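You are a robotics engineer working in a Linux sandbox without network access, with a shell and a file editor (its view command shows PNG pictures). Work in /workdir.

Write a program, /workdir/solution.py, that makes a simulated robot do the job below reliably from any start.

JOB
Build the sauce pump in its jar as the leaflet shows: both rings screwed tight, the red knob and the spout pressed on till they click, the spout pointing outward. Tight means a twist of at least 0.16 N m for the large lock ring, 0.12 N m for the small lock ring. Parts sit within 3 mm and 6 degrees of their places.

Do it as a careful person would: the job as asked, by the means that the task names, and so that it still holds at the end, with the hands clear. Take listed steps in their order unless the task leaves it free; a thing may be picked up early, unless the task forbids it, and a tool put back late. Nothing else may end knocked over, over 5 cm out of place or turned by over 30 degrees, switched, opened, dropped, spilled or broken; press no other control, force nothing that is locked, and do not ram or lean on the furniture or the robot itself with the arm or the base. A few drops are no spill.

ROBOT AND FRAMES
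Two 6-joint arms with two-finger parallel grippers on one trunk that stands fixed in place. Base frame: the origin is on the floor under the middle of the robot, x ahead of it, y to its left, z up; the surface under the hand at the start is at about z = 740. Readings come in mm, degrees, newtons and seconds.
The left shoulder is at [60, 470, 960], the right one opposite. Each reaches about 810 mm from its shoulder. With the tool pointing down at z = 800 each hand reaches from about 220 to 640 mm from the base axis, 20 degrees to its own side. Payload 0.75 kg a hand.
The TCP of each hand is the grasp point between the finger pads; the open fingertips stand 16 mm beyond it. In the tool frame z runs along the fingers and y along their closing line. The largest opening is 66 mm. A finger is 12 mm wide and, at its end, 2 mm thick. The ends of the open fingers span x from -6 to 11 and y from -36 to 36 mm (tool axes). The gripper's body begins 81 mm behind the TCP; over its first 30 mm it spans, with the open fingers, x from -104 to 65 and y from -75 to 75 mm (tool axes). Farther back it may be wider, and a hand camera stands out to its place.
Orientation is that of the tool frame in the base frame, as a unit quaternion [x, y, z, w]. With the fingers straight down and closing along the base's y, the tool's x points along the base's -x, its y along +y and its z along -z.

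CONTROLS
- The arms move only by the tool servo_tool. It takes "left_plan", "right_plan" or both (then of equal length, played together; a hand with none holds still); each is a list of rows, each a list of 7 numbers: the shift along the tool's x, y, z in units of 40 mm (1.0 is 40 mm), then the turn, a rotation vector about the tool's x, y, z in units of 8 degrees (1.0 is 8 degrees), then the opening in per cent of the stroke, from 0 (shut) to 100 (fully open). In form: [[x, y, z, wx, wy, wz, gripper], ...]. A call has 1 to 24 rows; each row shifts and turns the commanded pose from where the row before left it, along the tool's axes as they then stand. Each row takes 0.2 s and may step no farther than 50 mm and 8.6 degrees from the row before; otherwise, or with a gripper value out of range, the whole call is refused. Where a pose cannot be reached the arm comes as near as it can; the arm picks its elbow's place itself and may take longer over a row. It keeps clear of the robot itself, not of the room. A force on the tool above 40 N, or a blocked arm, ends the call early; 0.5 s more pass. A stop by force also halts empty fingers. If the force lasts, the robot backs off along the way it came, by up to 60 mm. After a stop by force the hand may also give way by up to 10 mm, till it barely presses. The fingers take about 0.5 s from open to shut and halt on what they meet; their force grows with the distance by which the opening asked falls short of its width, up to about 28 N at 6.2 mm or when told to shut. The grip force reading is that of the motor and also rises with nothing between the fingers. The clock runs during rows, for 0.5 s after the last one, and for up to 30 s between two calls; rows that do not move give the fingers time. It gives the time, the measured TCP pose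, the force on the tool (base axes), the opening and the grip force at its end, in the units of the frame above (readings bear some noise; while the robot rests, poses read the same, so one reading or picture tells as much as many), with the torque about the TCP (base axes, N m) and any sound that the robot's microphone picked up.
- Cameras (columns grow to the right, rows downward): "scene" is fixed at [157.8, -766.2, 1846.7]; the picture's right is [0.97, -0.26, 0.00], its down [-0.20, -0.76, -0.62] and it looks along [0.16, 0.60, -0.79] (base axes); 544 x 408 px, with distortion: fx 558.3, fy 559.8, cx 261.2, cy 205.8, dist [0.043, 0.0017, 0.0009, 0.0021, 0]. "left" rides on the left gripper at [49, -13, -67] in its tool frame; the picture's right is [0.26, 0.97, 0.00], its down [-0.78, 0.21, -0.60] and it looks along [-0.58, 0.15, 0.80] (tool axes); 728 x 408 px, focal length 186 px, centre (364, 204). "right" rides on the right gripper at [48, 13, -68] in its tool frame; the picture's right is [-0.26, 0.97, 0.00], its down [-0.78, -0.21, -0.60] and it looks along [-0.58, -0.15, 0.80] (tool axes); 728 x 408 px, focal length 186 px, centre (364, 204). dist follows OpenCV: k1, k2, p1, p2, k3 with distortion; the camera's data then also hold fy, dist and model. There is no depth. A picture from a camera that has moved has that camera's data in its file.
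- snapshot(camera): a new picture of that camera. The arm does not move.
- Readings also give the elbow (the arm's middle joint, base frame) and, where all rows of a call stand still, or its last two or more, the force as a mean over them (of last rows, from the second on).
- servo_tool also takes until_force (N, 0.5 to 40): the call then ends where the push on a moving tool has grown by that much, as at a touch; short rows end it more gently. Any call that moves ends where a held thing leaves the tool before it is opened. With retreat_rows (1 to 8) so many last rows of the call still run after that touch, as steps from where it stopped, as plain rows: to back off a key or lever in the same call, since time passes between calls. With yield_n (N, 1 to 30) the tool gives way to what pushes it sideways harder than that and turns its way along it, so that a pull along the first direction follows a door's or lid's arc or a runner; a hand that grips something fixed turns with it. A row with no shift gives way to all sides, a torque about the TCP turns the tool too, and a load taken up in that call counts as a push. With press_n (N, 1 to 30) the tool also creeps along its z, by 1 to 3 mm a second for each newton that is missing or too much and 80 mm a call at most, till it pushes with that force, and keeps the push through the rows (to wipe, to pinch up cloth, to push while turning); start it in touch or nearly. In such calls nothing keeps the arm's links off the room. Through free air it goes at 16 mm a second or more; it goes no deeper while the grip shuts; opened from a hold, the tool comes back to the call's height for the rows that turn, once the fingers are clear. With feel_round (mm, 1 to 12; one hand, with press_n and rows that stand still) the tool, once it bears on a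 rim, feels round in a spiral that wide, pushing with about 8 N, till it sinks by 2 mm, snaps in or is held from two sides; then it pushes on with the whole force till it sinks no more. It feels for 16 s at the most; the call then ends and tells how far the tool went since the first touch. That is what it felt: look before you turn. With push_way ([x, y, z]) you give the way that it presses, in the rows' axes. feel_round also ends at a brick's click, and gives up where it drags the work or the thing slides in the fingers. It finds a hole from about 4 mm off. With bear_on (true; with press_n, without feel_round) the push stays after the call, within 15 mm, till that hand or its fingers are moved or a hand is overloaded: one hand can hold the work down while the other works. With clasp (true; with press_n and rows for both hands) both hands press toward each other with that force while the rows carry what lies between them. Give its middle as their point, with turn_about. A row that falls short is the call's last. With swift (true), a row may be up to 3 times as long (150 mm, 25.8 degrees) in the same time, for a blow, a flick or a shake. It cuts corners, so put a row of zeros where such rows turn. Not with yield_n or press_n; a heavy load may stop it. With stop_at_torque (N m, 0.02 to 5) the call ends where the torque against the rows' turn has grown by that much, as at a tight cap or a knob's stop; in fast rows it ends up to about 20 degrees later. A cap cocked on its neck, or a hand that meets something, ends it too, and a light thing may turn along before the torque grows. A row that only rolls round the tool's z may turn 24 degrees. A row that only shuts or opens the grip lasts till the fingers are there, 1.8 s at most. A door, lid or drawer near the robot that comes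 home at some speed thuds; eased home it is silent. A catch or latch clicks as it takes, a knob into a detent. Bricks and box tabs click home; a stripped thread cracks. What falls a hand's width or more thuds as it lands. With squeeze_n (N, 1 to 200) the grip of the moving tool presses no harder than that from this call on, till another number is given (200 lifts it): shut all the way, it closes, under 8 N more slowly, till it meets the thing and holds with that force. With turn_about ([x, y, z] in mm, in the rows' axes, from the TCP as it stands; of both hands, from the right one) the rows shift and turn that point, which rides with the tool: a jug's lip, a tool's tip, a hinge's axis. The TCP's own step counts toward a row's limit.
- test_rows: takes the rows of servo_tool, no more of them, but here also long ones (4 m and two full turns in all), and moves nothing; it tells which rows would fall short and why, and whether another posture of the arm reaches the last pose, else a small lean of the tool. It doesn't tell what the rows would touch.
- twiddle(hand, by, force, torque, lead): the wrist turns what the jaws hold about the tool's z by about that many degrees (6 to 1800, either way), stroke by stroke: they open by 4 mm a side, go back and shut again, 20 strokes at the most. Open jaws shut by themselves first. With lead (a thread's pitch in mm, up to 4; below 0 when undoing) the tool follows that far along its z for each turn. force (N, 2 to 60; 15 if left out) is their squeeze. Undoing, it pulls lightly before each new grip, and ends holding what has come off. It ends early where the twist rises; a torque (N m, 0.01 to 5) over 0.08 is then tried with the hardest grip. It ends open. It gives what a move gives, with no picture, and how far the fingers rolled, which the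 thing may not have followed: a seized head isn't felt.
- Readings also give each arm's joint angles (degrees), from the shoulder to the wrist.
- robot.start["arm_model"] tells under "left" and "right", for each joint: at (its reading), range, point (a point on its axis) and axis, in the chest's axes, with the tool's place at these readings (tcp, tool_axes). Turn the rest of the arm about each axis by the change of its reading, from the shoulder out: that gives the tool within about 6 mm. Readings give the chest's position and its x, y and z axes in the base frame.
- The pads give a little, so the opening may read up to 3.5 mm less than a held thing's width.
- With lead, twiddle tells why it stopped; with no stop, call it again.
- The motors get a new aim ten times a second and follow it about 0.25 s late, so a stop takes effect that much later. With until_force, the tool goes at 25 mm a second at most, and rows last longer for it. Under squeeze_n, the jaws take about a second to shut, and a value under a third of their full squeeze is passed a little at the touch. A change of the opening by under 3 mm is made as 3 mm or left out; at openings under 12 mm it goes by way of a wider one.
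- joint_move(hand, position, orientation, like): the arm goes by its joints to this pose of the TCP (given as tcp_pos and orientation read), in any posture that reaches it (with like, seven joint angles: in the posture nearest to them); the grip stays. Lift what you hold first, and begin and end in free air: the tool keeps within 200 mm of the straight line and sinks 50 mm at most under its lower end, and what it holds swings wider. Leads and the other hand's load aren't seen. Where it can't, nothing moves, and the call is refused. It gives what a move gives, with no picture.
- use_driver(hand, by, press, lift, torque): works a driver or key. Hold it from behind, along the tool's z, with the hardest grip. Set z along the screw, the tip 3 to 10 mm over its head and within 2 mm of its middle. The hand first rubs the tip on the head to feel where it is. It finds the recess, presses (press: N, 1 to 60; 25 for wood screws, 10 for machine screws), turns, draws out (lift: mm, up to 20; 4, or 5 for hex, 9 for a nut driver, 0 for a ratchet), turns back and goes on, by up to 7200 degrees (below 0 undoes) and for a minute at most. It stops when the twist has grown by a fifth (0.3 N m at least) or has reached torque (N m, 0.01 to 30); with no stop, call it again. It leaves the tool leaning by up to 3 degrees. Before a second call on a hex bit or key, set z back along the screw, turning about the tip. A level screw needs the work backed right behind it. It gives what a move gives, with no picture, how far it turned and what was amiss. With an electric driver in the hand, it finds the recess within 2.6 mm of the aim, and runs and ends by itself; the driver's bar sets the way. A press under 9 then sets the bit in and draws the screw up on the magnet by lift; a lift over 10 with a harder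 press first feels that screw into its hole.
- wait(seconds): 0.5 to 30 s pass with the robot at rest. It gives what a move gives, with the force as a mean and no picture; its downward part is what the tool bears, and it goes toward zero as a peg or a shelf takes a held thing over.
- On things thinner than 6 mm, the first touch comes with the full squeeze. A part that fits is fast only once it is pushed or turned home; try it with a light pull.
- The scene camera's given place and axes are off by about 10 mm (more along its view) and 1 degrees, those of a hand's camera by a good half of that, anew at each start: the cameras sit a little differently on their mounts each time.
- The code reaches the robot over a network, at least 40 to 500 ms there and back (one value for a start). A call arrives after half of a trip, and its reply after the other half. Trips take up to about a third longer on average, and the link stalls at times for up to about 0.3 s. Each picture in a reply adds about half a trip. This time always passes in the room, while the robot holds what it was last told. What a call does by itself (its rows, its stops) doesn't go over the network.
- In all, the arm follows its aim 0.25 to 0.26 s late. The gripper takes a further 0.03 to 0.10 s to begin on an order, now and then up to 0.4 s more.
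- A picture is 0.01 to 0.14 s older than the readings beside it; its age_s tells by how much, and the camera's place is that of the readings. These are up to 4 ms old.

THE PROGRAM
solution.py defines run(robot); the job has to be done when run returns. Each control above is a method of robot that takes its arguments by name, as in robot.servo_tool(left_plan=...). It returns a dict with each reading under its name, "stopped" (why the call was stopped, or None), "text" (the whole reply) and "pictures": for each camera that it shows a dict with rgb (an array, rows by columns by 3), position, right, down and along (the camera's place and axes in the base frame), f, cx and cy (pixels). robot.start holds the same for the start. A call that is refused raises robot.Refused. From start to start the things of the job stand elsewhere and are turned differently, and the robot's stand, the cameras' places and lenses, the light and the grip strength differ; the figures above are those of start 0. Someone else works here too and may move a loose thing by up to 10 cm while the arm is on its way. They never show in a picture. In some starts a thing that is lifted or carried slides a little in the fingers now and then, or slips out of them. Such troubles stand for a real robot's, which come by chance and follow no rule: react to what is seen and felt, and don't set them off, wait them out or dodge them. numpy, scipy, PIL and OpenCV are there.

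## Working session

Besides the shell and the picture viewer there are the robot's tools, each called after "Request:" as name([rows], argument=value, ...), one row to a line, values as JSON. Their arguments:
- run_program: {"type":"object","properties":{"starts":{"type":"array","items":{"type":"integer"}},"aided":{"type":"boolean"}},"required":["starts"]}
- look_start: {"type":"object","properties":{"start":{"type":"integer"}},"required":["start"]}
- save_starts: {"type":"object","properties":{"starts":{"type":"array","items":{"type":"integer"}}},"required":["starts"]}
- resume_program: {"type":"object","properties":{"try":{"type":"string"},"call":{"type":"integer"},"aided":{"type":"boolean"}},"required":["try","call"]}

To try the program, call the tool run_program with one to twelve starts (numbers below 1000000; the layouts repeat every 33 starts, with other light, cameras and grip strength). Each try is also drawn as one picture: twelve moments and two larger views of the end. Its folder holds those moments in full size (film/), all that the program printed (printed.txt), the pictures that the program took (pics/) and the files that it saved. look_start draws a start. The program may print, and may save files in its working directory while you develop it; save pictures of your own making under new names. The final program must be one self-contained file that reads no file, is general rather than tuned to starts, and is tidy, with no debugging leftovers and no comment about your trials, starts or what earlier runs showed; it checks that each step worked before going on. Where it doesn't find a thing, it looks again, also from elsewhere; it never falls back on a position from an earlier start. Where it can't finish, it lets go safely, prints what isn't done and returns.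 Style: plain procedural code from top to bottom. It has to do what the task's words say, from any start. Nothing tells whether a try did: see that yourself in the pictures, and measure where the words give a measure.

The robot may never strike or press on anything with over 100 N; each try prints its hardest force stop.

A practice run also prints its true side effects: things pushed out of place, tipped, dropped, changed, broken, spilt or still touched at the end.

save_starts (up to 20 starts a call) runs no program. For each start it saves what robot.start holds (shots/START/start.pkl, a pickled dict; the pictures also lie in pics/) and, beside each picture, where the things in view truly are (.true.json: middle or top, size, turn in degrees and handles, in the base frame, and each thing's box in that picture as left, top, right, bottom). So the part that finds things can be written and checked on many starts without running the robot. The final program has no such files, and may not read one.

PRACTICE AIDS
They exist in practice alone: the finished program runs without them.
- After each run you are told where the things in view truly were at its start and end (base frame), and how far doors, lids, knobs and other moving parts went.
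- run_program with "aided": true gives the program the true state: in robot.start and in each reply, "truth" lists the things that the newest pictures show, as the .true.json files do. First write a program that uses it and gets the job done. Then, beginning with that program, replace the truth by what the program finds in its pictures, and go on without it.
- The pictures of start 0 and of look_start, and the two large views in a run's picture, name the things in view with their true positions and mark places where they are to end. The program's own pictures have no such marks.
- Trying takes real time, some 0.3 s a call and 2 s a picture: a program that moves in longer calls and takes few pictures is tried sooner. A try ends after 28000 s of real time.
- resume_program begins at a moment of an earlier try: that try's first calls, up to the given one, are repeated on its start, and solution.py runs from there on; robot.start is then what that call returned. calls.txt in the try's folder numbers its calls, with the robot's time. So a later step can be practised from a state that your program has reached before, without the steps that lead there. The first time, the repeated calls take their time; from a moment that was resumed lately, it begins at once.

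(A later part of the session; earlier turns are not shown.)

```bash
cd /workdir; cat src/e_plan.py
```

```text
# ---------------------------------------------------------------- keeping clear

@cache
def skin(name):
    """Points all over a part."""
    points = []
    for piece in SHAPES[name]["bulk"]:
        low, high = piece["rings"]
        rings = [low + share * (high - low) for share in np.linspace(0, 1, int(np.linalg.norm(high - low, axis=1).max() / 14) + 2)]
        rings += [high.mean(0) + share * (high - high.mean(0)) for share in (0.25, 0.6)]
        points += [along(np.vstack([ring, ring[:1]]), 5)[:, :3] for ring in rings]
    return np.vstack(points)


def obstacles(*without):
    held = [arms[hand]["load"] for hand in HANDS]
    return np.vstack([state["clutter"], *(apply(pose, skin(name)) for name, pose in places.items()
                                          if name not in without and name not in held)])


def depth_in(points, solids):
    """About how deep each point lies in the convex solids; below 0 outside."""
    return np.max([-(points @ piece["planes"][:, :3].T + piece["planes"][:, 3]).max(-1) for piece in solids], 0)


def gap(points, solids):
    """About how far the nearest of the points is from the convex solids."""
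    corners = np.vstack([ring for piece in solids for ring in piece["rings"]])
    points = points[((points > corners.min(0) - 40) & (points < corners.max(0) + 40)).all(1)]
    return -depth_in(points, solids).max(initial=-40)


def room(hand, pose, width, points):
    """The gap between the points and the hand at this pose; its bulky parts count as nearer than they are."""
    local = apply(inverse(pose), points[(abs(points - pose[:3, 3]) < 270).all(1)])
    floor = apply(pose, np.vstack([piece["rings"][1] for piece in PALM]))[:, 2].min() - state["table"]
    wrist, elbow = pose[:3, 3] - HAND * pose[:3, 2], elbow_of(hand, joints_for(hand, pose))
    high = points[points[:, 2] > min(wrist[2], elbow[2]) - 90] - wrist
    share = np.clip(high @ (elbow - wrist) / FOREARM ** 2, 0, 1)
    forearm = np.linalg.norm(high - share[:, None] * (elbow - wrist), axis=1).min(initial=100) - 45
    return min(gap(local, finger_solids(round(width))), min(gap(local, PALM), floor + 4, forearm) - 7)


def pose_cost(hand, pose, rise, width, points):
    """How awkward it is to come down to this pose from above; endless where it cannot be done."""
    margin = min(reach_margin(hand, shifted(pose, height * UP)) for height in (0, rise))
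    if margin < 1.5:
        return np.inf
    free = min(room(hand, shifted(pose, height * UP), width, points) for height in (0, 30)) + state["leeway"]
    bend, spin = np.degrees(readings_for(hand, pose)[4:])
    return np.inf if free < 1 or bend < 13 else 20 / (margin + 2) + 20 / (free + 1) + (spin / 143) ** 2 + (19 / bend) ** 4


def raised(hand, pose, height):
    """The pose lifted to the height, drawn in and straightened as far as the arm needs it."""
    pose = shifted(pose, max(height - pose[2, 3], 0) * UP)
    inward = unit((arms[hand]["shoulder"] - pose[:3, 3]) * [1, 1, 0])
    lean = Rotation.align_vectors(-UP, pose[:3, 2])[0].as_rotvec()
    for pull in range(0, 300, 15):
        for share in (0, 0.35, 0.7, 1):
            trial = make_pose(pose[:3, 3] + pull * inward, Rotation.from_rotvec(share * lean).as_matrix() @ pose[:3, :3])
            if reach_margin(hand, trial) > 1.4:
                return trial
    return pose


def route_room(hand, poses, points):
    """The least gap of the hand and its load on the way through the poses; near both ends less will do."""
    arm = arms[hand]
    path = [true_pose(hand, joints) for start, goal in zip(poses, poses[1:]) for joints in joints_along(hand, start, goal, 25)]
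    least = 40
    for pose in path:
        free = room(hand, pose, arm["width"], points)
        if arm["load"]:
            load, shape = pose @ arm["grip"], SHAPES[arm["load"]]
            free = min(free, gap(apply(inverse(load), points), shape["bulk"]), apply(load, shape["corners"])[:, 2].min() - state["table"])
        from_end = min(np.linalg.norm(pose[:3, 3] - end[:3, 3]) for end in (poses[0], poses[-1]))
        least = min(least, free + max(0, 22 - from_end / 3), 40 if reach_margin(hand, pose) > -1 else -20)
    return least


def home_pose(hand):
    return make_pose([300, arms[hand]["shoulder"][1] * 0.85, state["table"] + 260], pointing(0))


def route(hand, goal):
    """The lowest way to the goal that passes well over everything."""
    start, points = true_pose(hand), obstacles()
    low = min(start[2, 3], goal[2, 3])
    ways = [[raised(hand, start, low + rise), raised(hand, goal, low + rise)] for rise in (0, 40, 80, 130, 180, 240, 300)]
    ways = [[]] + ways + [[first, raised(hand, home_pose(hand), first[2, 3]), last] for first, last in ways]
    best = (-np.inf, [])
    for way in ways:
        best = max(best, (route_room(hand, [start, *way, goal], points), way), key=lambda found: found[0])
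        if best[0] > 20:
            break
    if best[0] < 2:
        raise RuntimeError("no clear way for the %s hand" % hand)
    return [pose for pose in best[1] if min(abs(pose - end).max() for end in (start, goal)) > 0.01] + [goal]


def go(hand, goal):
    renew_command(hand)
    stopped = move(hand, *route(hand, goal), stride=25.0 if arms[hand]["load"] else 40.0)
    if stopped and stopped != "out of reach":
        raise RuntimeError("the %s hand was stopped: %s" % (hand, stopped))


def make_way(hand):
    """Takes the other hand to its own side."""
    other = HANDS[hand == "left"]
    if abs(true_pose(other)[1, 3]) < 330:
        go(other, home_pose(other))


# ---------------------------------------------------------------- choosing grasps

# How each part is taken: at which points, its width there, the height of what lies under the fingertips,
# and the headings of the hand, all in the part's own frame.
ANY, LEANS = range(0, 360, 15), (0, 12, 24, 33, 41, 48, -15, -30, -42)
GRIPS = {
    "body": ([(LARGE_TUBE, 0, 118)], 36, 14, ANY),
    "large ball": ([(0, 0, 9)], 19, 0, ANY),
    "small ball": ([(0, 0, 7.5)], 14, 0, ANY),
    "spring": ([(0, 0, 34)], 27, 0, ANY),
    "rod": ([(0, 0, 88)], 10, 10, ANY),
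    "lid": ([(x, 0, 17.5) for x in (0, -15, 15)], 50, 9, (0, 180)),
    "bush": ([(0, 0, 18.5)], 17, 10.7, ANY),
    "large ring": ([(0, 0, 15)], 47, 0, ANY),
    "small ring": ([(0, 0, 9)], 33, 0, ANY),
    "first collar": ([(0, 0, 7.5)], 24, 0, ANY),
    "second collar": ([(0, 0, 7.5)], 24, 0, ANY),
    "spout": ([(0, 0, 24)], 23, 0, (90, 270, 75, 105, 255, 285)),
    "knob": ([(0, 0, 9.5)], 40, 0, ANY),
}
HOVER = 22.0


def grasp_at(point, rotation):
    return make_pose(point - rotation @ PAD, rotation)


def grasps(name, place):
    """Poses of the hand in the part's frame, each with the part's width there."""
    points, width, floor, headings = GRIPS[name]
    if name != "spout" and tilt_of(place) < 45:
        return [(grasp_at([x, y, max(z, floor + 6.5 + 0.07 * abs(lean))], pointing(heading, lean)), width)
                for x, y, z in points for heading in headings for lean in LEANS]
    frames, found = [(make_pose([LARGE_TUBE, 0, 50] if name == "body" else points[0]), width)], []
    if name == "spout":
        frames.append((make_pose([28, 0, 60], turn(1, np.pi / 2)), 12))
    for frame, across in frames:
        for rotation in [pointing(heading, lean) for heading in headings if abs(heading % 180 - 90) < 20 for lean in range(-140, 141, 8)]:
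            grasp = frame @ grasp_at(0 * UP, rotation)
            sunk = state["table"] + 0.5 - apply(place @ grasp, np.vstack([f["rings"][1] for f in finger_solids(across + 12)]))[:, 2].min()
            if sunk < 3.5:
                found.append((shifted(grasp, max(sunk, 0) * place[2, :3]), across))
    return found


def turns_of(pose, angles=ANY):
    return [shifted(upright(0, 0, 0, angle) @ make_pose([0, 0, 0], pose[:3, :3]), pose[:3, 3]) for angle in np.radians(angles)]


def lean_of(tool):
    return 180 - tilt_of(tool)


def hover_rise(name, place, grasp):
    """How far over the grasp the fingertips are clear of the part."""
    return apply(place, SHAPES[name]["corners"])[:, 2].max() - apply(place @ grasp, PAD)[2] + HOVER + 6


def slant_cost(tool):
    return np.inf if abs(tool[2, 1]) > 0.3 else (lean_of(tool) / 32) ** 2 + 8 * abs(tool[2, 1])


def pull_for(hand, name, place, grasp, points):
    """Far out, a heavy part cannot be lifted: the shift along the bench that brings it near enough, or None."""
    length = (shoulder_load(hand, place @ grasp, name) - 1005) / 1.6
    if length < 0:
        return 0 * UP
    inward = unit((arms[hand]["shoulder"] - place[:3, 3]) * [1, 1, 0])
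    for angle in np.radians([0, 25, -25, 45, -45]):
        shift = turn(2, angle) @ inward * (length + 15) / np.cos(angle)
        passed = [shifted(place, share * shift) for share in (0.5, 1.1)]
        if all(min(gap(apply(inverse(pose), points), SHAPES[name]["bulk"]), room(hand, pose @ grasp, 40, points)) > 4 for pose in passed):
            return shift
    return None


def putting_cost(hand, name, tool, rise, width, points):
    cost = slant_cost(tool) + (shoulder_load(hand, tool, name) / 965) ** 40
    return cost + pose_cost(hand, tool, rise + HOVER, width + 9, points) if cost < 30 else np.inf


def plan(name, place, goals, rise, hands=HANDS, tolls=None):
    """The least awkward way to take a part from its place and bring it down by the rise to one of the goals.

    Each goal may have a toll for what follows from there. The cost is endless where there is no way.
    """
    around = obstacles(name)
    scene = np.vstack([around, apply(place, skin(name))])
    known, best = {}, {"cost": np.inf}
    for grasp, width in sorted(grasps(name, place), key=lambda found: slant_cost(place @ found[0])):
        for hand in hands if lean_of(place @ grasp) < 55 and slant_cost(place @ grasp) < best["cost"] else []:
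            taking = slant_cost(place @ grasp) + pose_cost(hand, place @ grasp, hover_rise(name, place, grasp), width + 12, scene)
            pull = pull_for(hand, name, place, grasp, around) if taking < best["cost"] else None
            if pull is None:
                continue
            taking += min(shoulder_load(hand, place @ grasp, name) / 965, 1.04) ** 40 + np.linalg.norm(pull) / 8
            for goal, toll in zip(goals, tolls or [0] * len(goals)):
                key, tool = (hand, ((goal @ grasp).round(1) + 0.0).tobytes()), goal @ grasp
                if taking + toll + slant_cost(tool) < best["cost"]:
                    if key not in known:
                        known[key] = putting_cost(hand, name, tool, rise, width, around)
                    if taking + toll + known[key] < best["cost"]:
                        best = {"cost": taking + toll + known[key], "hand": hand, "grasp": grasp, "width": width, "pull": pull, "goal": goal}
    return best
```

```bash
cd /workdir; cat src/f_find.py
```

```text
# ---------------------------------------------------------------- finding things

MAT, RED, YELLOW, BLUE, DARK, METAL = np.eye(6, dtype=np.float32)
BENCH = (200, 780), (-520, 620)
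CELL = 2.0


def ramp(values, zero, one):
    return np.clip((values - zero) / (one - zero), 0, 1)


def colours(view):
    """For each pixel, how much it looks like mat, red, yellow, blue, black and bare metal."""
    if "colours" not in view:
        tone = tones(view)
        green = (tone[..., 1] > 0.06) & (tone[..., 2] > 0.06) & (finger_mask(view) > 0) & (tone[..., 0] > 4.2)
        state["mat tone"] = np.median(tone[green], 0) if green.sum() > 2000 else state["mat tone"]
        bright, over_red, over_blue = (tone - state["mat tone"]).transpose(2, 0, 1)
        red = ramp(over_red, -0.5, -0.7) * ramp(over_blue + 0.5 * over_red, 0.05, -0.15)
        yellow = ramp(over_blue, 0.07, 0.24) * ramp(over_red, -0.1, -0.25) * (1 - red)
        blue = ramp(over_blue, -0.3, -0.45)
        plain = (1 - red) * (1 - yellow) * (1 - blue) * ramp(over_red, -0.5, -0.4)
        grey = np.maximum(ramp(over_red, -0.07, -0.16), ramp(bright, 0.25, 0.45))
        dark = plain * ramp(bright, -0.25, -0.5) * np.maximum(grey, ramp(bright, -0.6, -0.9))
        metal = plain * grey * ramp(bright, -0.25, 0)
        mat = plain * (1 - grey) * ramp(bright, -0.9, -0.6)
        view["colours"] = (255 * np.dstack([mat, red, yellow, blue, dark, metal])).astype(np.uint8)
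    return view["colours"]


def colours_at(view, points):
    """What the view shows at a grid of points, and how much that counts."""
    pixels, rays = project(view, points), view["pose"][:3, 3] - points
    seen = cv2.remap(finger_mask(view), pixels.astype(np.float32), None, cv2.INTER_NEAREST)
    weight = seen * (300 * rays[..., 2].clip(0) / (rays ** 2).sum(-1)) ** 4
    return sample(colours(view), pixels) / np.float32(255), weight.astype(np.float32).clip(0, 2)


def make_scan(views, xs, ys, cell=CELL):
    grid = np.dstack(np.meshgrid(np.arange(*xs, cell), np.arange(*ys, cell), [state["table"]], indexing="ij"))
    return {"views": views, "grid": grid, "layers": {}}


def layer(scan, height):
    """The mean colours that the views show on a level plane; no colour where none sees it."""
    if height not in scan["layers"]:
        total, weights = 0, 1e-3
        for view in scan["views"]:
            found, weight = colours_at(view, scan["grid"] + height * UP)
            total, weights = total + found * weight[..., None], weights + weight
        scan["layers"][height] = total / weights[..., None]
    return scan["layers"][height]


def beside(line, distance):
    points = along(np.array(line, float), 5)
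    return np.vstack([points[:, :3] + side * distance * np.cross(points[:, 3:], [0, 1, 0]) for side in (1, -1)])


# How each part looks: groups of points on and round it, each with the colours expected there.
COLLAR_SIGNS = [(circle(9, 10), YELLOW), (circle(17, 8), 1 - YELLOW), (circle(2, 10), 1 - 0.6 * YELLOW)]
SIGNS = {
    "lid": [(outline(67, 42, 12, 9), DARK), (outline(77, 52, 16, 6), 1 - DARK), (outline(53, 21, 10, 22), DARK)],
    "jar": [(outline(76, 51, 17, 10), DARK), (outline(86, 61, 22, 3), 1 - DARK), (outline(55, 30, 25, 12), DARK + METAL)],
    "body": [(circle(16.4, TUBE_TOP, LARGE_TUBE), METAL), (circle(9, TUBE_TOP, LARGE_TUBE), DARK),
             (circle(10.2, TUBE_TOP, SMALL_TUBE), METAL), (circle(4, TUBE_TOP, SMALL_TUBE), DARK), (outline(48, 17, 11, 14), METAL)],
    "drying block": [(outline(75, 20, 3, 20), BLUE), (outline(88, 33, 8, 14), 1 - BLUE)],
    "knob": [(circle(17, 17), RED), (circle(6, 21), RED), (circle(26, 14), 1 - RED)],
    "rod": [(circle(11, 10), RED), (circle(19, 7), 1 - RED), (circle(1.5, 115), 0.3 + 0.7 * METAL)],
    "bush": [(circle(13, 10), BLUE), (circle(24, 8), 1 - BLUE)],
    "first collar": COLLAR_SIGNS,
    "second collar": COLLAR_SIGNS,
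    "spout": [(beside(SPOUT_BEND[:4], 1), METAL), (beside(SPOUT_BEND[3:], 1), METAL), (beside(SPOUT_BEND, 13), 1 - METAL),
              (beside([(0, 0, 19), (0, 0, 28)], 5), 1 - MAT - 0.7 * METAL), (beside([(0, 0, 2), (0, 0, 12)], 2), METAL)],
    "large ring": [(circle(14, 28), METAL), (circle(20, 28), METAL), (circle(4, 28), DARK + MAT), (circle(29, 28), 1 - METAL)],
    "small ring": [(circle(14.5, 15), METAL), (circle(7, 15), DARK + MAT), (circle(21, 15), 1 - METAL)],
    "spring": [(circle(12, 44), METAL), (circle(9, 30), METAL), (circle(9, 12), METAL), (circle(21, 44), 1 - METAL),
               (circle(24, 6), 1 - METAL)],
    "large ball": [(circle(2, 15), METAL), (circle(6, 14), METAL), (circle(14, 14), 1 - METAL)],
    "small ball": [(circle(2.5, 11), METAL), (circle(9.5, 11), 1 - METAL), (circle(14, 11), 1 - METAL)],
}


# A part that has fallen over lies at one of these tilts, and shows the colours of its pieces.
ON_SIDE = {
    "body": ((91, -91), [METAL] * 3),
    "spring": ((90,), [METAL]),
    "rod": ((95,), [RED, METAL]),
    "bush": ((124, 64), [BLUE] * 3),
    "large ring": ((90,), [METAL]),
    "small ring": ((90,), [METAL]),
    "first collar": ((90,), [YELLOW]),
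    "second collar": ((90,), [YELLOW]),
}


def signs_of(name, pose):
    if name not in ON_SIDE or tilt_of(pose) < 45:
        return SIGNS[name]
    signs = []
    for piece, colour in zip(SHAPES[name]["solids"], ON_SIDE[name][1]):
        axis, radius = [ring.mean(0) for ring in piece["rings"]], np.ptp(piece["rings"][0][:, 0]) / 2
        signs += [(beside(axis, radius / 4), colour), (beside(axis, radius + 8), 1 - colour)]
    return signs


def resting(name, tilt):
    """The part tilted by so many degrees, with its lowest point at no height."""
    rotation = turn(0, np.radians(tilt))
    return make_pose(-(SHAPES[name]["corners"] @ rotation[2]).min() * UP, rotation)


def rests(name):
    """The ways in which a part may lie, in groups of like poses; after a fall it may lie on its side or on another thing."""
    fallen = name in state["fallen"]
    if name == "spout":
        standing = [make_pose([0, 0, 6], turn(0, np.radians(tilt)) @ turn(1, 0.5)) for tilt in (25, 50, -25, -50)]
        groups = [[pose for rest in [resting(name, 101), resting(name, -101), *standing] for pose in turns_of(rest, range(0, 360, 6))]]
    else:
        groups = [turns_of(np.eye(4), [0] if name in ROUND else range(0, 360 if name == "body" else 180, 4))]
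    if fallen and name in ON_SIDE:
        groups += [turns_of(resting(name, tilt), range(0, 360, 6)) for tilt in ON_SIDE[name][0]]
    heights = (0, 9, 18) if fallen or "ball" in name else (0,)
    groups = [[shifted(pose, height * UP) for height in heights for pose in group] for group in groups]
    if fallen and name in ROUND and "lid" in built:
        groups.append([upright(0, 0, height) for height in (115, 128)])
    return groups


def likeness(scan, name, rest):
    """How well the part's signs match at each cell of the scan."""
    score, (rows, columns) = 1, scan["grid"].shape[:2]
    signs = signs_of(name, rest)
    for points, colour in signs:
        total, points = np.zeros((rows, columns), np.float32), points[:: 1 + len(points) // 24]
        for x, y, z in np.round(apply(rest, points) / [CELL, CELL, 3]).astype(int):
            key = max(z, 0), colour.tobytes()
            if key not in scan:
                found = layer(scan, 3 * key[0])
                scan[key] = np.pad(found @ colour + max(colour[0], 0.2) * (1 - found.sum(2)).clip(0), 70, "edge")
            total += scan[key][70 + x:, 70 + y:][:rows, :columns]
        score = score * total / len(points)
    return score ** (2 / len(signs))


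def candidates(scan, name, poses):
    """The best distinct places for a part in one of the poses by its colours, as (score, pose)."""
    best, which = 0, 0
    for k, rest in enumerate(poses):
        score = likeness(scan, name, rest)
        best, which = np.maximum(best, score), np.where(score > best, k, which)
    if name in GRIPS and name != "lid":
        best = best * ramp(ndimage.grey_closing(ndimage.uniform_filter(layer(scan, 3) @ MAT, 10), int(130 / CELL)), 0.3, 0.6)
    found, best = [], best / (1 + (scan["grid"][..., 1] / 620) ** 8)
    for _ in range(12):
        cell = np.unravel_index(best.argmax(), best.shape)
        found.append((best[cell], shifted(poses[which[cell]], scan["grid"][cell])))
        best = best * (np.linalg.norm(scan["grid"] - scan["grid"][cell], axis=2) > 20)
    return [(score, pose) for score, pose in found if not overlaps(name, pose)][:6]


def match(name, pose, views):
    """How well the views show the part's colours at this pose."""
    score, signs = 1, signs_of(name, pose)
    for points, colour in signs:
        found = [colours_at(view, apply(pose, points)[None]) for view in views]
        score *= (sum((shown @ colour * weight).sum() for shown, weight in found) + 0.007) / (sum(f[1].sum() for f in found) + 0.01)
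    return score ** (2 / len(signs))


def best_views(views, point, count):
    return sorted(views, key=lambda view: -colours_at(view, point[None, None])[1].item())[:count]


def middle_of(name, pose=None):
    return apply(places[name] if pose is None else pose, SHAPES[name]["middle"])


def resting_spread(name, shift):
    """How far a part that lies about may be from where it is thought to be."""
    if name == "spout" or name in state["fallen"] and "ball" not in name:
        return [shift, shift, shift] + [shift / 40] * 3
    return [shift, shift, 2.0 if "ball" in name else 1.0, 0, 0, 0 if name in ROUND else shift / 100]


def overlaps(name, pose):
    """Whether the part would lie inside one that is known."""
    core = (apply(pose, skin(name)) + middle_of(name, pose)) / 2
    return any(gap(apply(inverse(place), core), SHAPES[other]["bulk"]) < 0 for other, place in places.items() if other != name)


def locate(name, scan):
    """The likeliest place of a part by its colours and its edges, as (score, pose)."""
    found = [candidate for poses in rests(name) for candidate in candidates(scan, name, poses)]
    if name == "lid":
        found += [(score, pose @ upright(0, 0, 0, np.pi)) for score, pose in found]
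    best = (0.0, np.eye(4))
    for score, pose in found:
        if score > 0.55 * max(other for other, _ in found):
            views = best_views(scan["views"], middle_of(name, pose), 7)
            correction, share, _ = fit_edges(SHAPES[name], [pose] * len(views), views, resting_spread(name, 3), [name], 8)
            DBG.append((name, score, share, pose @ correction))  #dev
            best = max(best, (score * share, pose @ correction), key=lambda item: item[0])
    return best


def find_parts(views):
    """Notes the places of the things that show clearly; returns guesses for the others."""
    scan, guesses = make_scan(views, *BENCH), {}
    for name in SIGNS:
        score, pose = locate(name, scan)
        if score < 0.16:
            guesses[name] = pose
            continue
        places[name] = pose
        for view in views:
            view["things"][name] = pose, SHAPES[name]["solids"]
    return guesses


def find_clutter(views):
    """Maps the mat, and the other things on it as points: space is free where pictures show mat through it."""
    known = [(pose, SHAPES[name]["bulk"]) for name, pose in places.items()]
    views = [{**view, "clear": finger_mask(view) * mask_of(view, known)} for view in views]
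    scan = make_scan(views, (140, 900), (-640, 720), 4)
    grid = scan["grid"]
    labels, _ = ndimage.label(ndimage.binary_opening(layer(scan, 2) @ MAT > 0.6, iterations=2))
    state["mat"] = ConvexHull(grid[labels == np.bincount(labels[labels > 0]).argmax()][:, :2]).equations
    standing, points = mat_margin(grid) > 8, []
    for height in range(3, 270, 12):
        found = [colours_at(view, grid + height * UP) for view in views]
        free = sum(((colour @ MAT > 0.7) - 0.2) * (weight > 0.002) for colour, weight in found)
        if height == 3:
            standing = ndimage.binary_opening(standing & (free < -0.5))
            labels, count = ndimage.label(standing)
            # Thin uprights escape the carving, so each large foot counts as bearing a post.
            feet = [grid[labels == k + 1] for k in range(count)]
            points += [foot.mean(0) + circle(6, z)[::4] for foot in feet if len(foot) > 70 for z in range(0, 160, 10)]
        # Of a tall thing only the foot is sure to be as near as it looks.
        standing &= (free <= 0) & (np.roll(standing, 1, 0) | (height < 90))
        points.append(grid[standing & ~ndimage.binary_erosion(standing)] + height * UP)
    state["clutter"] = np.vstack(points)


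def mat_margin(points):
    """How far inside the mat's edge the points are."""
    return -(points[..., :2] @ state["mat"][:, :2].T + state["mat"][:, 2]).max(-1)
DBG = []  #dev
```

```bash
cd /workdir; cat src/g_hand.py src/h_jar.py
```

```text
# ---------------------------------------------------------------- checking by sight

def refit(name, views, spread, search=14):
    """Corrects the place of a part from pictures; returns the share of its edges that were found."""
    correction, share, count = fit_edges(SHAPES[name], [places[name]] * len(views), views, spread, [name], search)
    places[name] = places[name] @ correction
    log('   refit', name, ps(places[name]), 'moved', correction[:3, 3], 'share %.2f n %d' % (share, count))  #dev
    return share


def refit_load(hand, view, first=False):
    """Corrects how the load sits between the fingers: they may shift it as they shut, and it may sink or swing in them."""
    arm, name = arms[hand], arms[hand]["load"]
    across, pose = view["tool"][:3, 1], view["tool"] @ arm["grip"]
    ahead = unit(np.cross(across, UP))
    frame = inverse(pose) @ make_pose(apply(view["tool"], PAD), np.column_stack([ahead, across, np.cross(ahead, across)]))
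    spread = [1.5, 0.7, 0.4, 0.015, 0.04, 0.02] if first else [0.3, 0.3, 1.5, 0.01, 0.03, 0.01]
    correction, share, count = fit_edges(SHAPES[name], [pose], [view], spread, [name], 14, frame)
    best = 1.25 * share + 0.04
    hold = apply(pose, SHAPES[name]["corners"])[:, 2].max() - apply(view["tool"], PAD)[2]
    slips = [(sunk, 0) for sunk in np.arange(4, min(hold + 6, 27), 3.5)]
    slips += [(sunk, swing) for sunk in (0, 7) for swing in (-0.3, -0.15, 0.15, 0.3)]
    for sunk, swing in slips if name not in ENCLOSED else []:
        slip = nudge(frame, [0, 0, -sunk, 0, swing, 0])
        spread = [0.3, 0.3, 1.5, 0.01, 0.05 if swing else 0.012, 0.01]
        found, score, _ = fit_edges(SHAPES[name], [pose @ slip], [view], spread, [name], 10, frame)
        if score * (0.92 if swing else 1) > best:
            correction, best = slip @ found, score * (0.92 if swing else 1)
            share = -score  #dev
    c = inverse(frame) @ correction @ frame  #dev
    log('   in hand', name, c[:3, 3], np.degrees(Rotation.from_matrix(c[:3, :3]).as_rotvec()), 'share %.2f n %d' % (share, count))  #dev
    arm["grip"] = arm["grip"] @ correction
    places[name] = true_pose(hand) @ arm["grip"]
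    view["things"][name] = places[name], SHAPES[name]["solids"]


def distance_from(name, pose):
    corners = SHAPES[name]["corners"]
    return np.linalg.norm(apply(places[name], corners) - apply(pose, corners), axis=1).max()


def sighted(hand, name):
    """Looks at a part; returns how far it was from its known place, endless if it is not seen near there."""
    before, views = places[name], [look(hand)]
    share, colour = refit(name, views, resting_spread(name, 4)), match(name, places[name], views)
    log('   sighted', name, 'share %.2f colour %.2f' % (share, colour)); say_truth(name)  #dev
    if share < (0.2 if colour > 0.55 else 0.38):
        places[name] = before
        return np.inf
    return distance_from(name, before)


def nearest_hand(point):
    return min(HANDS, key=lambda hand: np.linalg.norm(point - arms[hand]["shoulder"]))


def view_from(hand, point, height, heading, lean):
    """Takes a picture from over the point, or from as near to that as there is room."""
    points = obstacles()
    for more in range(0, 130, 20):
        pose = raised(hand, make_pose([*point[:2], state["table"]], pointing(heading, lean)), state["table"] + height + more)
        if room(hand, pose, STROKE, points) > 25:
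            break
    arms[hand]["opening"] = STROKE
    go(hand, pose)
    return look(hand)


def search(name, last):
    """Finds a thing that is not where it was thought to be: close to that point at first, then all over the bench."""
    hand = nearest_hand(last)
    outward = unit((last - arms[hand]["shoulder"]) * [1, 1, 0])
    heading = np.degrees(np.arctan2(outward[1], outward[0]))
    TAG[0] = 'search ' + name; log('SEARCH', name, last)  #dev
    make_way(hand)
    views = [view_from(hand, last - back * outward + aside * np.cross(UP, outward), 165, heading + swing, 15)
             for back, aside, swing in ((110, 0, 0), (50, 70, -35), (50, -70, 35), (0, 0, 0))]
    score, pose = locate(name, make_scan(views, last[0] + [-140, 140], last[1] + [-140, 140]))
    log('   found', score, ps(pose)); say_truth(name)  #dev
    if score < 0.17:
        for hand, side in zip(HANDS, (1, -1)):
            make_way(hand)
            views += [view_from(hand, [x, side * y], height, -side * heading, lean) for x, y, height, heading, lean, _ in FIRST_SURVEY]
        score, pose = locate(name, make_scan(views, *BENCH))
        log('   found', score, ps(pose)); say_truth(name)  #dev
    if score < 0.1:
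        raise RuntimeError("the %s is not to be seen" % name)
    if name != "spout" and tilt_of(pose) < 8 and abs(pose[2, 3] - state["table"]) < 3:
        pose = upright(*pose[:2, 3], state["table"], yaw_of(pose))
        state["fallen"].discard(name)
    places[name] = pose


# ---------------------------------------------------------------- taking and setting down

def reach_for(hand, name, grasp, opening):
    """Brings the open fingers round a part; False if it has moved and the grasp has to be chosen anew."""
    rise, planned = hover_rise(name, places[name], grasp), places[name]
    make_way(hand)
    arms[hand]["opening"] = STROKE
    go(hand, shifted(planned @ grasp, rise * UP))
    for k in range(4):
        moved = sighted(hand, name)
        if moved == np.inf:
            search(name, middle_of(name))
        if distance_from(name, planned) > 14:
            return False
        if moved == np.inf:
            make_way(hand)
            go(hand, shifted(places[name] @ grasp, rise * UP))
        if moved == np.inf or k and moved < 2.5:
            arms[hand]["opening"] = min(opening, STROKE)
            settle(hand, places[name] @ grasp, within=1.2, heights=(rise - 18, 5))
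            return True
        move(hand, shifted(places[name] @ grasp, (rise - 8) * UP), stride=12)
    return False


def back_off(hand, height):
    """Draws the open fingers back along themselves, then up."""
    pose = true_pose(hand) @ make_pose([0, 0, -min(height, 45 if lean_of(true_pose(hand)) > 45 else 0)])
    move(hand, pose, raised(hand, pose, true_pose(hand)[2, 3] + height), stride=15)
    renew_command(hand)


def in_fingers(hand):
    return arms[hand]["load"] and -4.5 < arms[hand]["width"] - arms[hand]["span"] < 3


def holds(hand):
    if not in_fingers(hand):
        raise RuntimeError("the %s is not in the fingers" % arms[hand]["load"])


def grip(hand, name, grasp, width):
    set_opening(hand, 0, squeeze_n=200)
    held = inverse(true_pose(hand)) @ places[name]
    arms[hand].update(load=name, span=width, grip=shifted(held, [0, -apply(held @ grasp, PAD)[1], 0]))
    log('   width', arms[hand]["width"], state["reply"][hand + "_finger_force"])  #dev
    holds(hand)


def lift_clear(hand):
    """Lifts the load straight up, off whatever it stands in or on."""
    name = arms[hand]["load"]
    corners, points = apply(places[name], SHAPES[name]["corners"]), obstacles()
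    below = cKDTree(apply(places[name], skin(name))[:, :2]).query(points[:, :2])[0] < 5
    rise = points[below, 2].max(initial=0) + 14 - corners[:, 2].min()
    move(hand, raised(hand, true_pose(hand), true_pose(hand)[2, 3] + max(rise, 26)), stride=12)


def pick(name, way):
    """Takes a part in the planned way; False if it has moved and the way has to be planned anew."""
    hand = way["hand"]
    TAG[0] = 'pick ' + name; log('PICK', name, hand, 'cost %.1f' % way["cost"], ps(places[name] @ way["grasp"]), way["pull"])  #dev
    if not reach_for(hand, name, way["grasp"], way["width"] + 12):
        return False
    grip(hand, name, way["grasp"], way["width"])
    if way["pull"].any():
        move(hand, shifted(true_pose(hand), way["pull"]), stride=5, force=3 * UP)
        log('   pulled', ps(places[name]), arms[hand]["force"]); say_truth(name)  #dev
    lift_clear(hand)
    holds(hand)
    refit_load(hand, look(hand), True)
    return True


def tool_for(hand, pose):
    return pose @ inverse(arms[hand]["grip"])


def let_go(hand):
    name, arms[hand]["load"] = arms[hand]["load"], None
    set_opening(hand, arms[hand]["width"] + 11, rows=2)
    back_off(hand, max(apply(places[name], SHAPES[name]["corners"])[:, 2].max() - true_pose(hand)[2, 3], 0) + 40)


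def lose(name):
    state["lost"][name] = middle_of(name, places.pop(name))
    state["fallen"].add(name)


def set_down(hand, goal):
    name = arms[hand]["load"]
    TAG[0] = 'park ' + name; log('PARK', name, ps(goal))  #dev
    go(hand, tool_for(hand, shifted(goal, 24 * UP)))
    holds(hand)
    refit_load(hand, look(hand))
    for height in (13, 5):
        move(hand, tool_for(hand, shifted(goal, height * UP)), stride=10)
    move(hand, tool_for(hand, shifted(goal, -UP)), stride=5, force=-UP)
    log('   set', ps(places[name]), arms[hand]["force"])  #dev
    let_go(hand)
    places[name] = make_pose([*places[name][:2, 3], goal[2, 3]], goal[:3, :3])
    if tilt_of(goal) < 45:
        state["fallen"].discard(name)
    if sighted(hand, name) == np.inf:
        lose(name)
        raise RuntimeError("the %s is not where it was set down" % name)


def shoulder_distances(points):
    return np.array([np.linalg.norm((points - arms[hand]["shoulder"])[..., :2], axis=-1) for hand in HANDS])


def loose_neighbours(name, within):
    others = [other for other in GRIPS if other in places and other != name and other not in built]
    gaps = {other: gap(apply(inverse(places[name]), apply(places[other], skin(other))), SHAPES[name]["bulk"]) for other in others}
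    return sorted((other for other in others if gaps[other] < within), key=gaps.get)


def uppermost(name):
    """The part itself or, if one lies on it, that one."""
    return next((other for other in loose_neighbours(name, 2) if other in ROUND and places[other][2, 3] > places[name][2, 3] + 5), name)


def free_spots(name, keep_out=(), between=False):
    """Lists of resting poses for the part on the open mat, the best spot first; if asked, between both hands."""
    spots = make_scan([], (240, 620), (-480, 480), 15)["grid"].reshape(-1, 3)
    lying = [resting(name, tilt) for tilt in ((101, -101) if name == "spout" else (0,))]
    points = np.vstack([obstacles(name), *keep_out])
    tall = points[points[:, 2] > state["table"] + 70]
    free, roomy = (cKDTree(cloud[:, :2]).query(spots[:, :2])[0] for cloud in (points, tall))
    free -= np.ptp(apply(lying[0], SHAPES[name]["corners"])[:, :2], axis=0).min() / 2
    reach = shoulder_distances(spots).max(0) if between else shoulder_distances(spots).min(0)
    cost = 40 / free.clip(1, 60) + 250 / roomy.clip(1, 130) + (reach / 560) ** 8 + (260 / reach) ** 6
    cost += np.linalg.norm(spots - places[name][:3, 3], axis=1) / 250 + 12 / mat_margin(spots).clip(1, 60)
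    cost[(free < 13) | (reach > 700) | (mat_margin(spots) < 15)] = np.inf
    flat = points[points[:, 2] < state["table"] + 140] * [1, 1, 0] + (state["table"] + 8) * UP
    while cost.min() < np.inf:
        spot = spots[cost.argmin()]
        poses = [shifted(pose, spot - middle_of(name, pose) * [1, 1, 0]) for rest in lying for pose in turns_of(rest)]
        poses = [pose for pose in poses if name in ROUND or gap(apply(inverse(pose), flat), SHAPES[name]["bulk"]) > 12]
        poses = [pose for pose in poses if mat_margin(apply(pose, SHAPES[name]["corners"])).min() > 4]
        cost[np.linalg.norm(spots - spot, axis=1) < (45 if poses else 20)] = np.inf
        if poses:
            yield poses


def parking_way(name, keep_out, between, onward):
    """A way to a free spot from which the part can go on to the goals or, with none given, can be taken by each hand."""
    best = {"cost": np.inf}
    for count, poses in enumerate(islice(free_spots(name, keep_out, between), 12)):
        if name == "spout":
            poses = [pose for pose in poses if pose[2, :3] @ places[name][2, :3] > -0.5]
        way = plan(name, places[name], poses, 4)
        if way["cost"] < best["cost"] and (onward or between):
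            tolls = [plan(name, pose, *onward)["cost"] if onward else sum(plan(name, pose, [pose], 4, [hand])["cost"] for hand in HANDS)
                     for pose in poses[:1 if name in ROUND else None]]
            way = plan(name, places[name], poses, 4, tolls=np.resize(tolls, len(poses)).tolist())
        best = min(best, way, key=lambda found: found["cost"])
        if best["cost"] < (30 if onward or between else 18) + 4 * count:
            break
    return best


def park(name, keep_out=(), between=False, onward=None):
    """Moves a part to a free spot, if asked between both hands; False if there is no way to."""
    for _ in range(4):
        way = parking_way(name, keep_out, between, onward)
        if way["cost"] == np.inf:
            break
        if pick(name, way):
            set_down(way["hand"], way["goal"])
            return True
    return False


# ---------------------------------------------------------------- after a mishap

def put_aside(hand):
    """Sets the load down on a free spot, as it is held."""
    name, points = arms[hand]["load"], obstacles()
    for poses in islice(free_spots(name), 40):
        costs = [putting_cost(hand, name, tool_for(hand, pose), 4, arms[hand]["span"], points) for pose in poses]
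        if min(costs) < np.inf:
            return set_down(hand, poses[np.argmin(costs)])
    raise RuntimeError("there is no place to set the %s down" % name)


def free_hands():
    """Sets down what the hands still hold, and draws them back."""
    for hand in HANDS:
        name = arms[hand]["load"]
        if name:
            set_opening(hand, 0)
        if in_fingers(hand):
            lift_clear(hand)
            refit_load(hand, look(hand))
            put_aside(hand)
        elif name:
            arms[hand]["load"] = None
            lose(name)
            set_opening(hand, min(arms[hand]["span"] + 12, STROKE))
        if room(hand, true_pose(hand), arms[hand]["width"], obstacles()) < 20 or true_pose(hand)[2, 3] < state["table"] + 150:
            back_off(hand, 70)


def persist(step, *arguments):
    """Does a step; after a mishap it frees the hands, finds what has gone astray and starts the step over."""
    for attempt in range(6):
        try:
            if attempt:
                free_hands()
            for name, last in list(state["lost"].items()):
                search(name, last)
                del state["lost"][name]
            return step(*arguments)
        except RuntimeError as trouble:
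            print(trouble)
            log('TROUBLE', trouble)  #dev
    raise RuntimeError("giving up")
# ---------------------------------------------------------------- bringing the jar within reach

# A hand that points straight down works this far from its shoulder.
UPRIGHT_REACH = 548.0


def station_cost(jar):
    """How awkward the building is with the jar here, counted in extra moves of a part; endless if a ring could not be turned."""
    tubes = shoulder_distances(apply(jar, [[SMALL_TUBE, 0, 0], [-SMALL_TUBE, 0, 0]])).min(0).max()
    if tubes > UPRIGHT_REACH or mat_margin(apply(jar, SHAPES["jar"]["lines"][0])).min() < -6:
        return np.inf
    taking = 0.4 * (shoulder_distances(np.array([places[name][:3, 3] for name in GRIPS if name in places])) / 660) ** 14
    putting = 0.4 * (shoulder_distances(jar[:3, 3])[:, None] / 610) ** 14
    return (tubes / 545) ** 16 + np.minimum((taking + putting).min(0), 1.3 + taking.min(0) + putting.min()).sum()


def track_of(shift):
    """The space that the jar's base sweeps, in the jar's frame."""
    base = SHAPES["jar"]["lines"][0][:, :2]
    corners = np.vstack([base, base + (shift @ places["jar"][:3, :3])[:2]])
    corners = corners[ConvexHull(corners).vertices]
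    return solid(*(np.column_stack([corners, np.full(len(corners), z)]) for z in (-50.0, 300.0)))


def in_the_way(shift, clouds):
    """The things, given as flat clouds of points in the jar's frame, that the jar would come too near to on its way."""
    track, start, names = [track_of(shift)], [track_of(0 * UP)], []
    for name, cloud in clouds.items():
        passed = gap(cloud, track) < min(gap(cloud, start) - 1, 15)
        if passed or name in GRIPS and gap(cloud - shift @ places["jar"][:3, :3], start) < 22:
            names.append(name)
    return names


def pinch_for(shift):
    """A hand and a grasp on the jar's rim, from which the pull runs through the jar's middle."""
    jar, best = places["jar"], (np.inf, None, None)
    way, points = unit(shift @ jar[:3, :3])[:2], obstacles("jar")
    for axis, half, flat in ((0, 68.5, 22), (1, 43.5, 46)):
        aside = way[1 - axis] * half / max(abs(way[axis]), 1e-3)
        point = np.r_[np.roll([np.sign(way[axis]) * half, np.clip(aside, -flat, flat)], axis), 94]
        for hand in HANDS if abs(aside) < flat + 22 else []:
            for heading in (90 - 90 * axis, 270 - 90 * axis):
                for lean in LEANS:
                    grasp = grasp_at(point, pointing(heading, lean))
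                    cost = sum(pose_cost(hand, shifted(jar, share * shift) @ grasp, rise, 34, points) for share, rise in ((0, 46), (1, 40)))
                    best = min(best, (cost + (lean / 32) ** 2 + max(abs(aside) - flat, 0) / 6, hand, grasp), key=lambda found: found[0])
    return best


def choose_station(movable, slid):
    """Where to slide the jar: the shift, the parts to be moved first, the hand and its grasp; None if it can stay."""
    jar, options = places["jar"], []
    clouds = {"clutter": state["clutter"], **{name: apply(pose, skin(name)[::3]) for name, pose in places.items() if name != "jar"}}
    clouds = {name: apply(inverse(jar), cloud) * [1, 1, 0] for name, cloud in clouds.items()}
    for spot in make_scan([], (270, 520), (-300, 300), 12)["grid"].reshape(-1, 3):
        shift = (spot - jar[:3, 3]) * [1, 1, 0]
        cost = max(station_cost(shifted(jar, shift + miss * unit(shift))) for miss in (-8, 12))
        if cost < np.inf:
            names = in_the_way(shift, clouds)
            if set(names) <= movable:
                options.append((cost + len(names) + np.linalg.norm(shift) / 200 + 1 + 3 * slid, shift, names))
    for cost, shift, names in sorted(options, key=lambda option: option[0]):
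        if cost > station_cost(jar):
            break
        cost, hand, grasp = pinch_for(shift)
        if cost < np.inf:
            return shift, names, hand, grasp
    if station_cost(jar) == np.inf:
        raise RuntimeError("there is no way to bring the jar within reach")
    return None


def slide_jar(hand, grasp, shift):
    """The jar is too heavy to carry: the hand takes part of its weight and draws it along."""
    TAG[0] = 'slide'; log('SLIDE', hand, shift, ps(places["jar"] @ grasp))  #dev
    if not reach_for(hand, "jar", grasp, 30):
        return False
    if set_opening(hand, 0, squeeze_n=200) < 8:
        start, force = true_pose(hand), 9 * UP + 5 * unit(shift)
        for share in np.r_[np.linspace(0, 1, int(np.linalg.norm(shift) / 22) + 2), 1]:
            stopped = move(hand, shifted(start, share * shift), stride=8, force=force)
            miss = start[:3, 3] + share * shift - true_pose(hand)[:3, 3]
            log('   slid %.2f' % share, miss, 'force', force, 'read', arms[hand]["force"], arms[hand]["width"])  #dev
            force = force + 0.15 * miss * [1, 1, 0]
            if stopped or np.linalg.norm(miss) > 50 or not 0.8 < arms[hand]["width"] < 10:
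                break
        move(hand, make_pose([*true_pose(hand)[:2, 3], start[2, 3]], start[:3, :3]), stride=8, force=0 * UP)
        places["jar"] = shifted(places["jar"], (true_pose(hand) - start)[:3, 3] * [1, 1, 0])
    set_opening(hand, 26, rows=2)
    back_off(hand, 50)
    if sighted(hand, "jar") > 14:
        search("jar", middle_of("jar"))
    return True


def place_jar():
    """Clears the way for the jar and slides it to where the hands can work on it."""
    movable, slid = set(GRIPS), False
    for _ in range(16):
        station = choose_station(movable, slid)
        if station is None:
            return
        shift, names, hand, grasp = station
        log('STATION', places["jar"][:3, 3] + shift, names, hand)  #dev
        track = [apply(shifted(places["jar"], share * shift), skin("jar")) for share in (0.25, 0.5, 0.75, 1)]
        if not names:
            slid |= slide_jar(hand, grasp, shift)
            continue
        name = uppermost(max(names, key=lambda name: np.ptp(SHAPES[name]["corners"], axis=0).max()))
        if not park(name, track):
            movable.discard(name)
    raise RuntimeError("the jar is not within reach")
```

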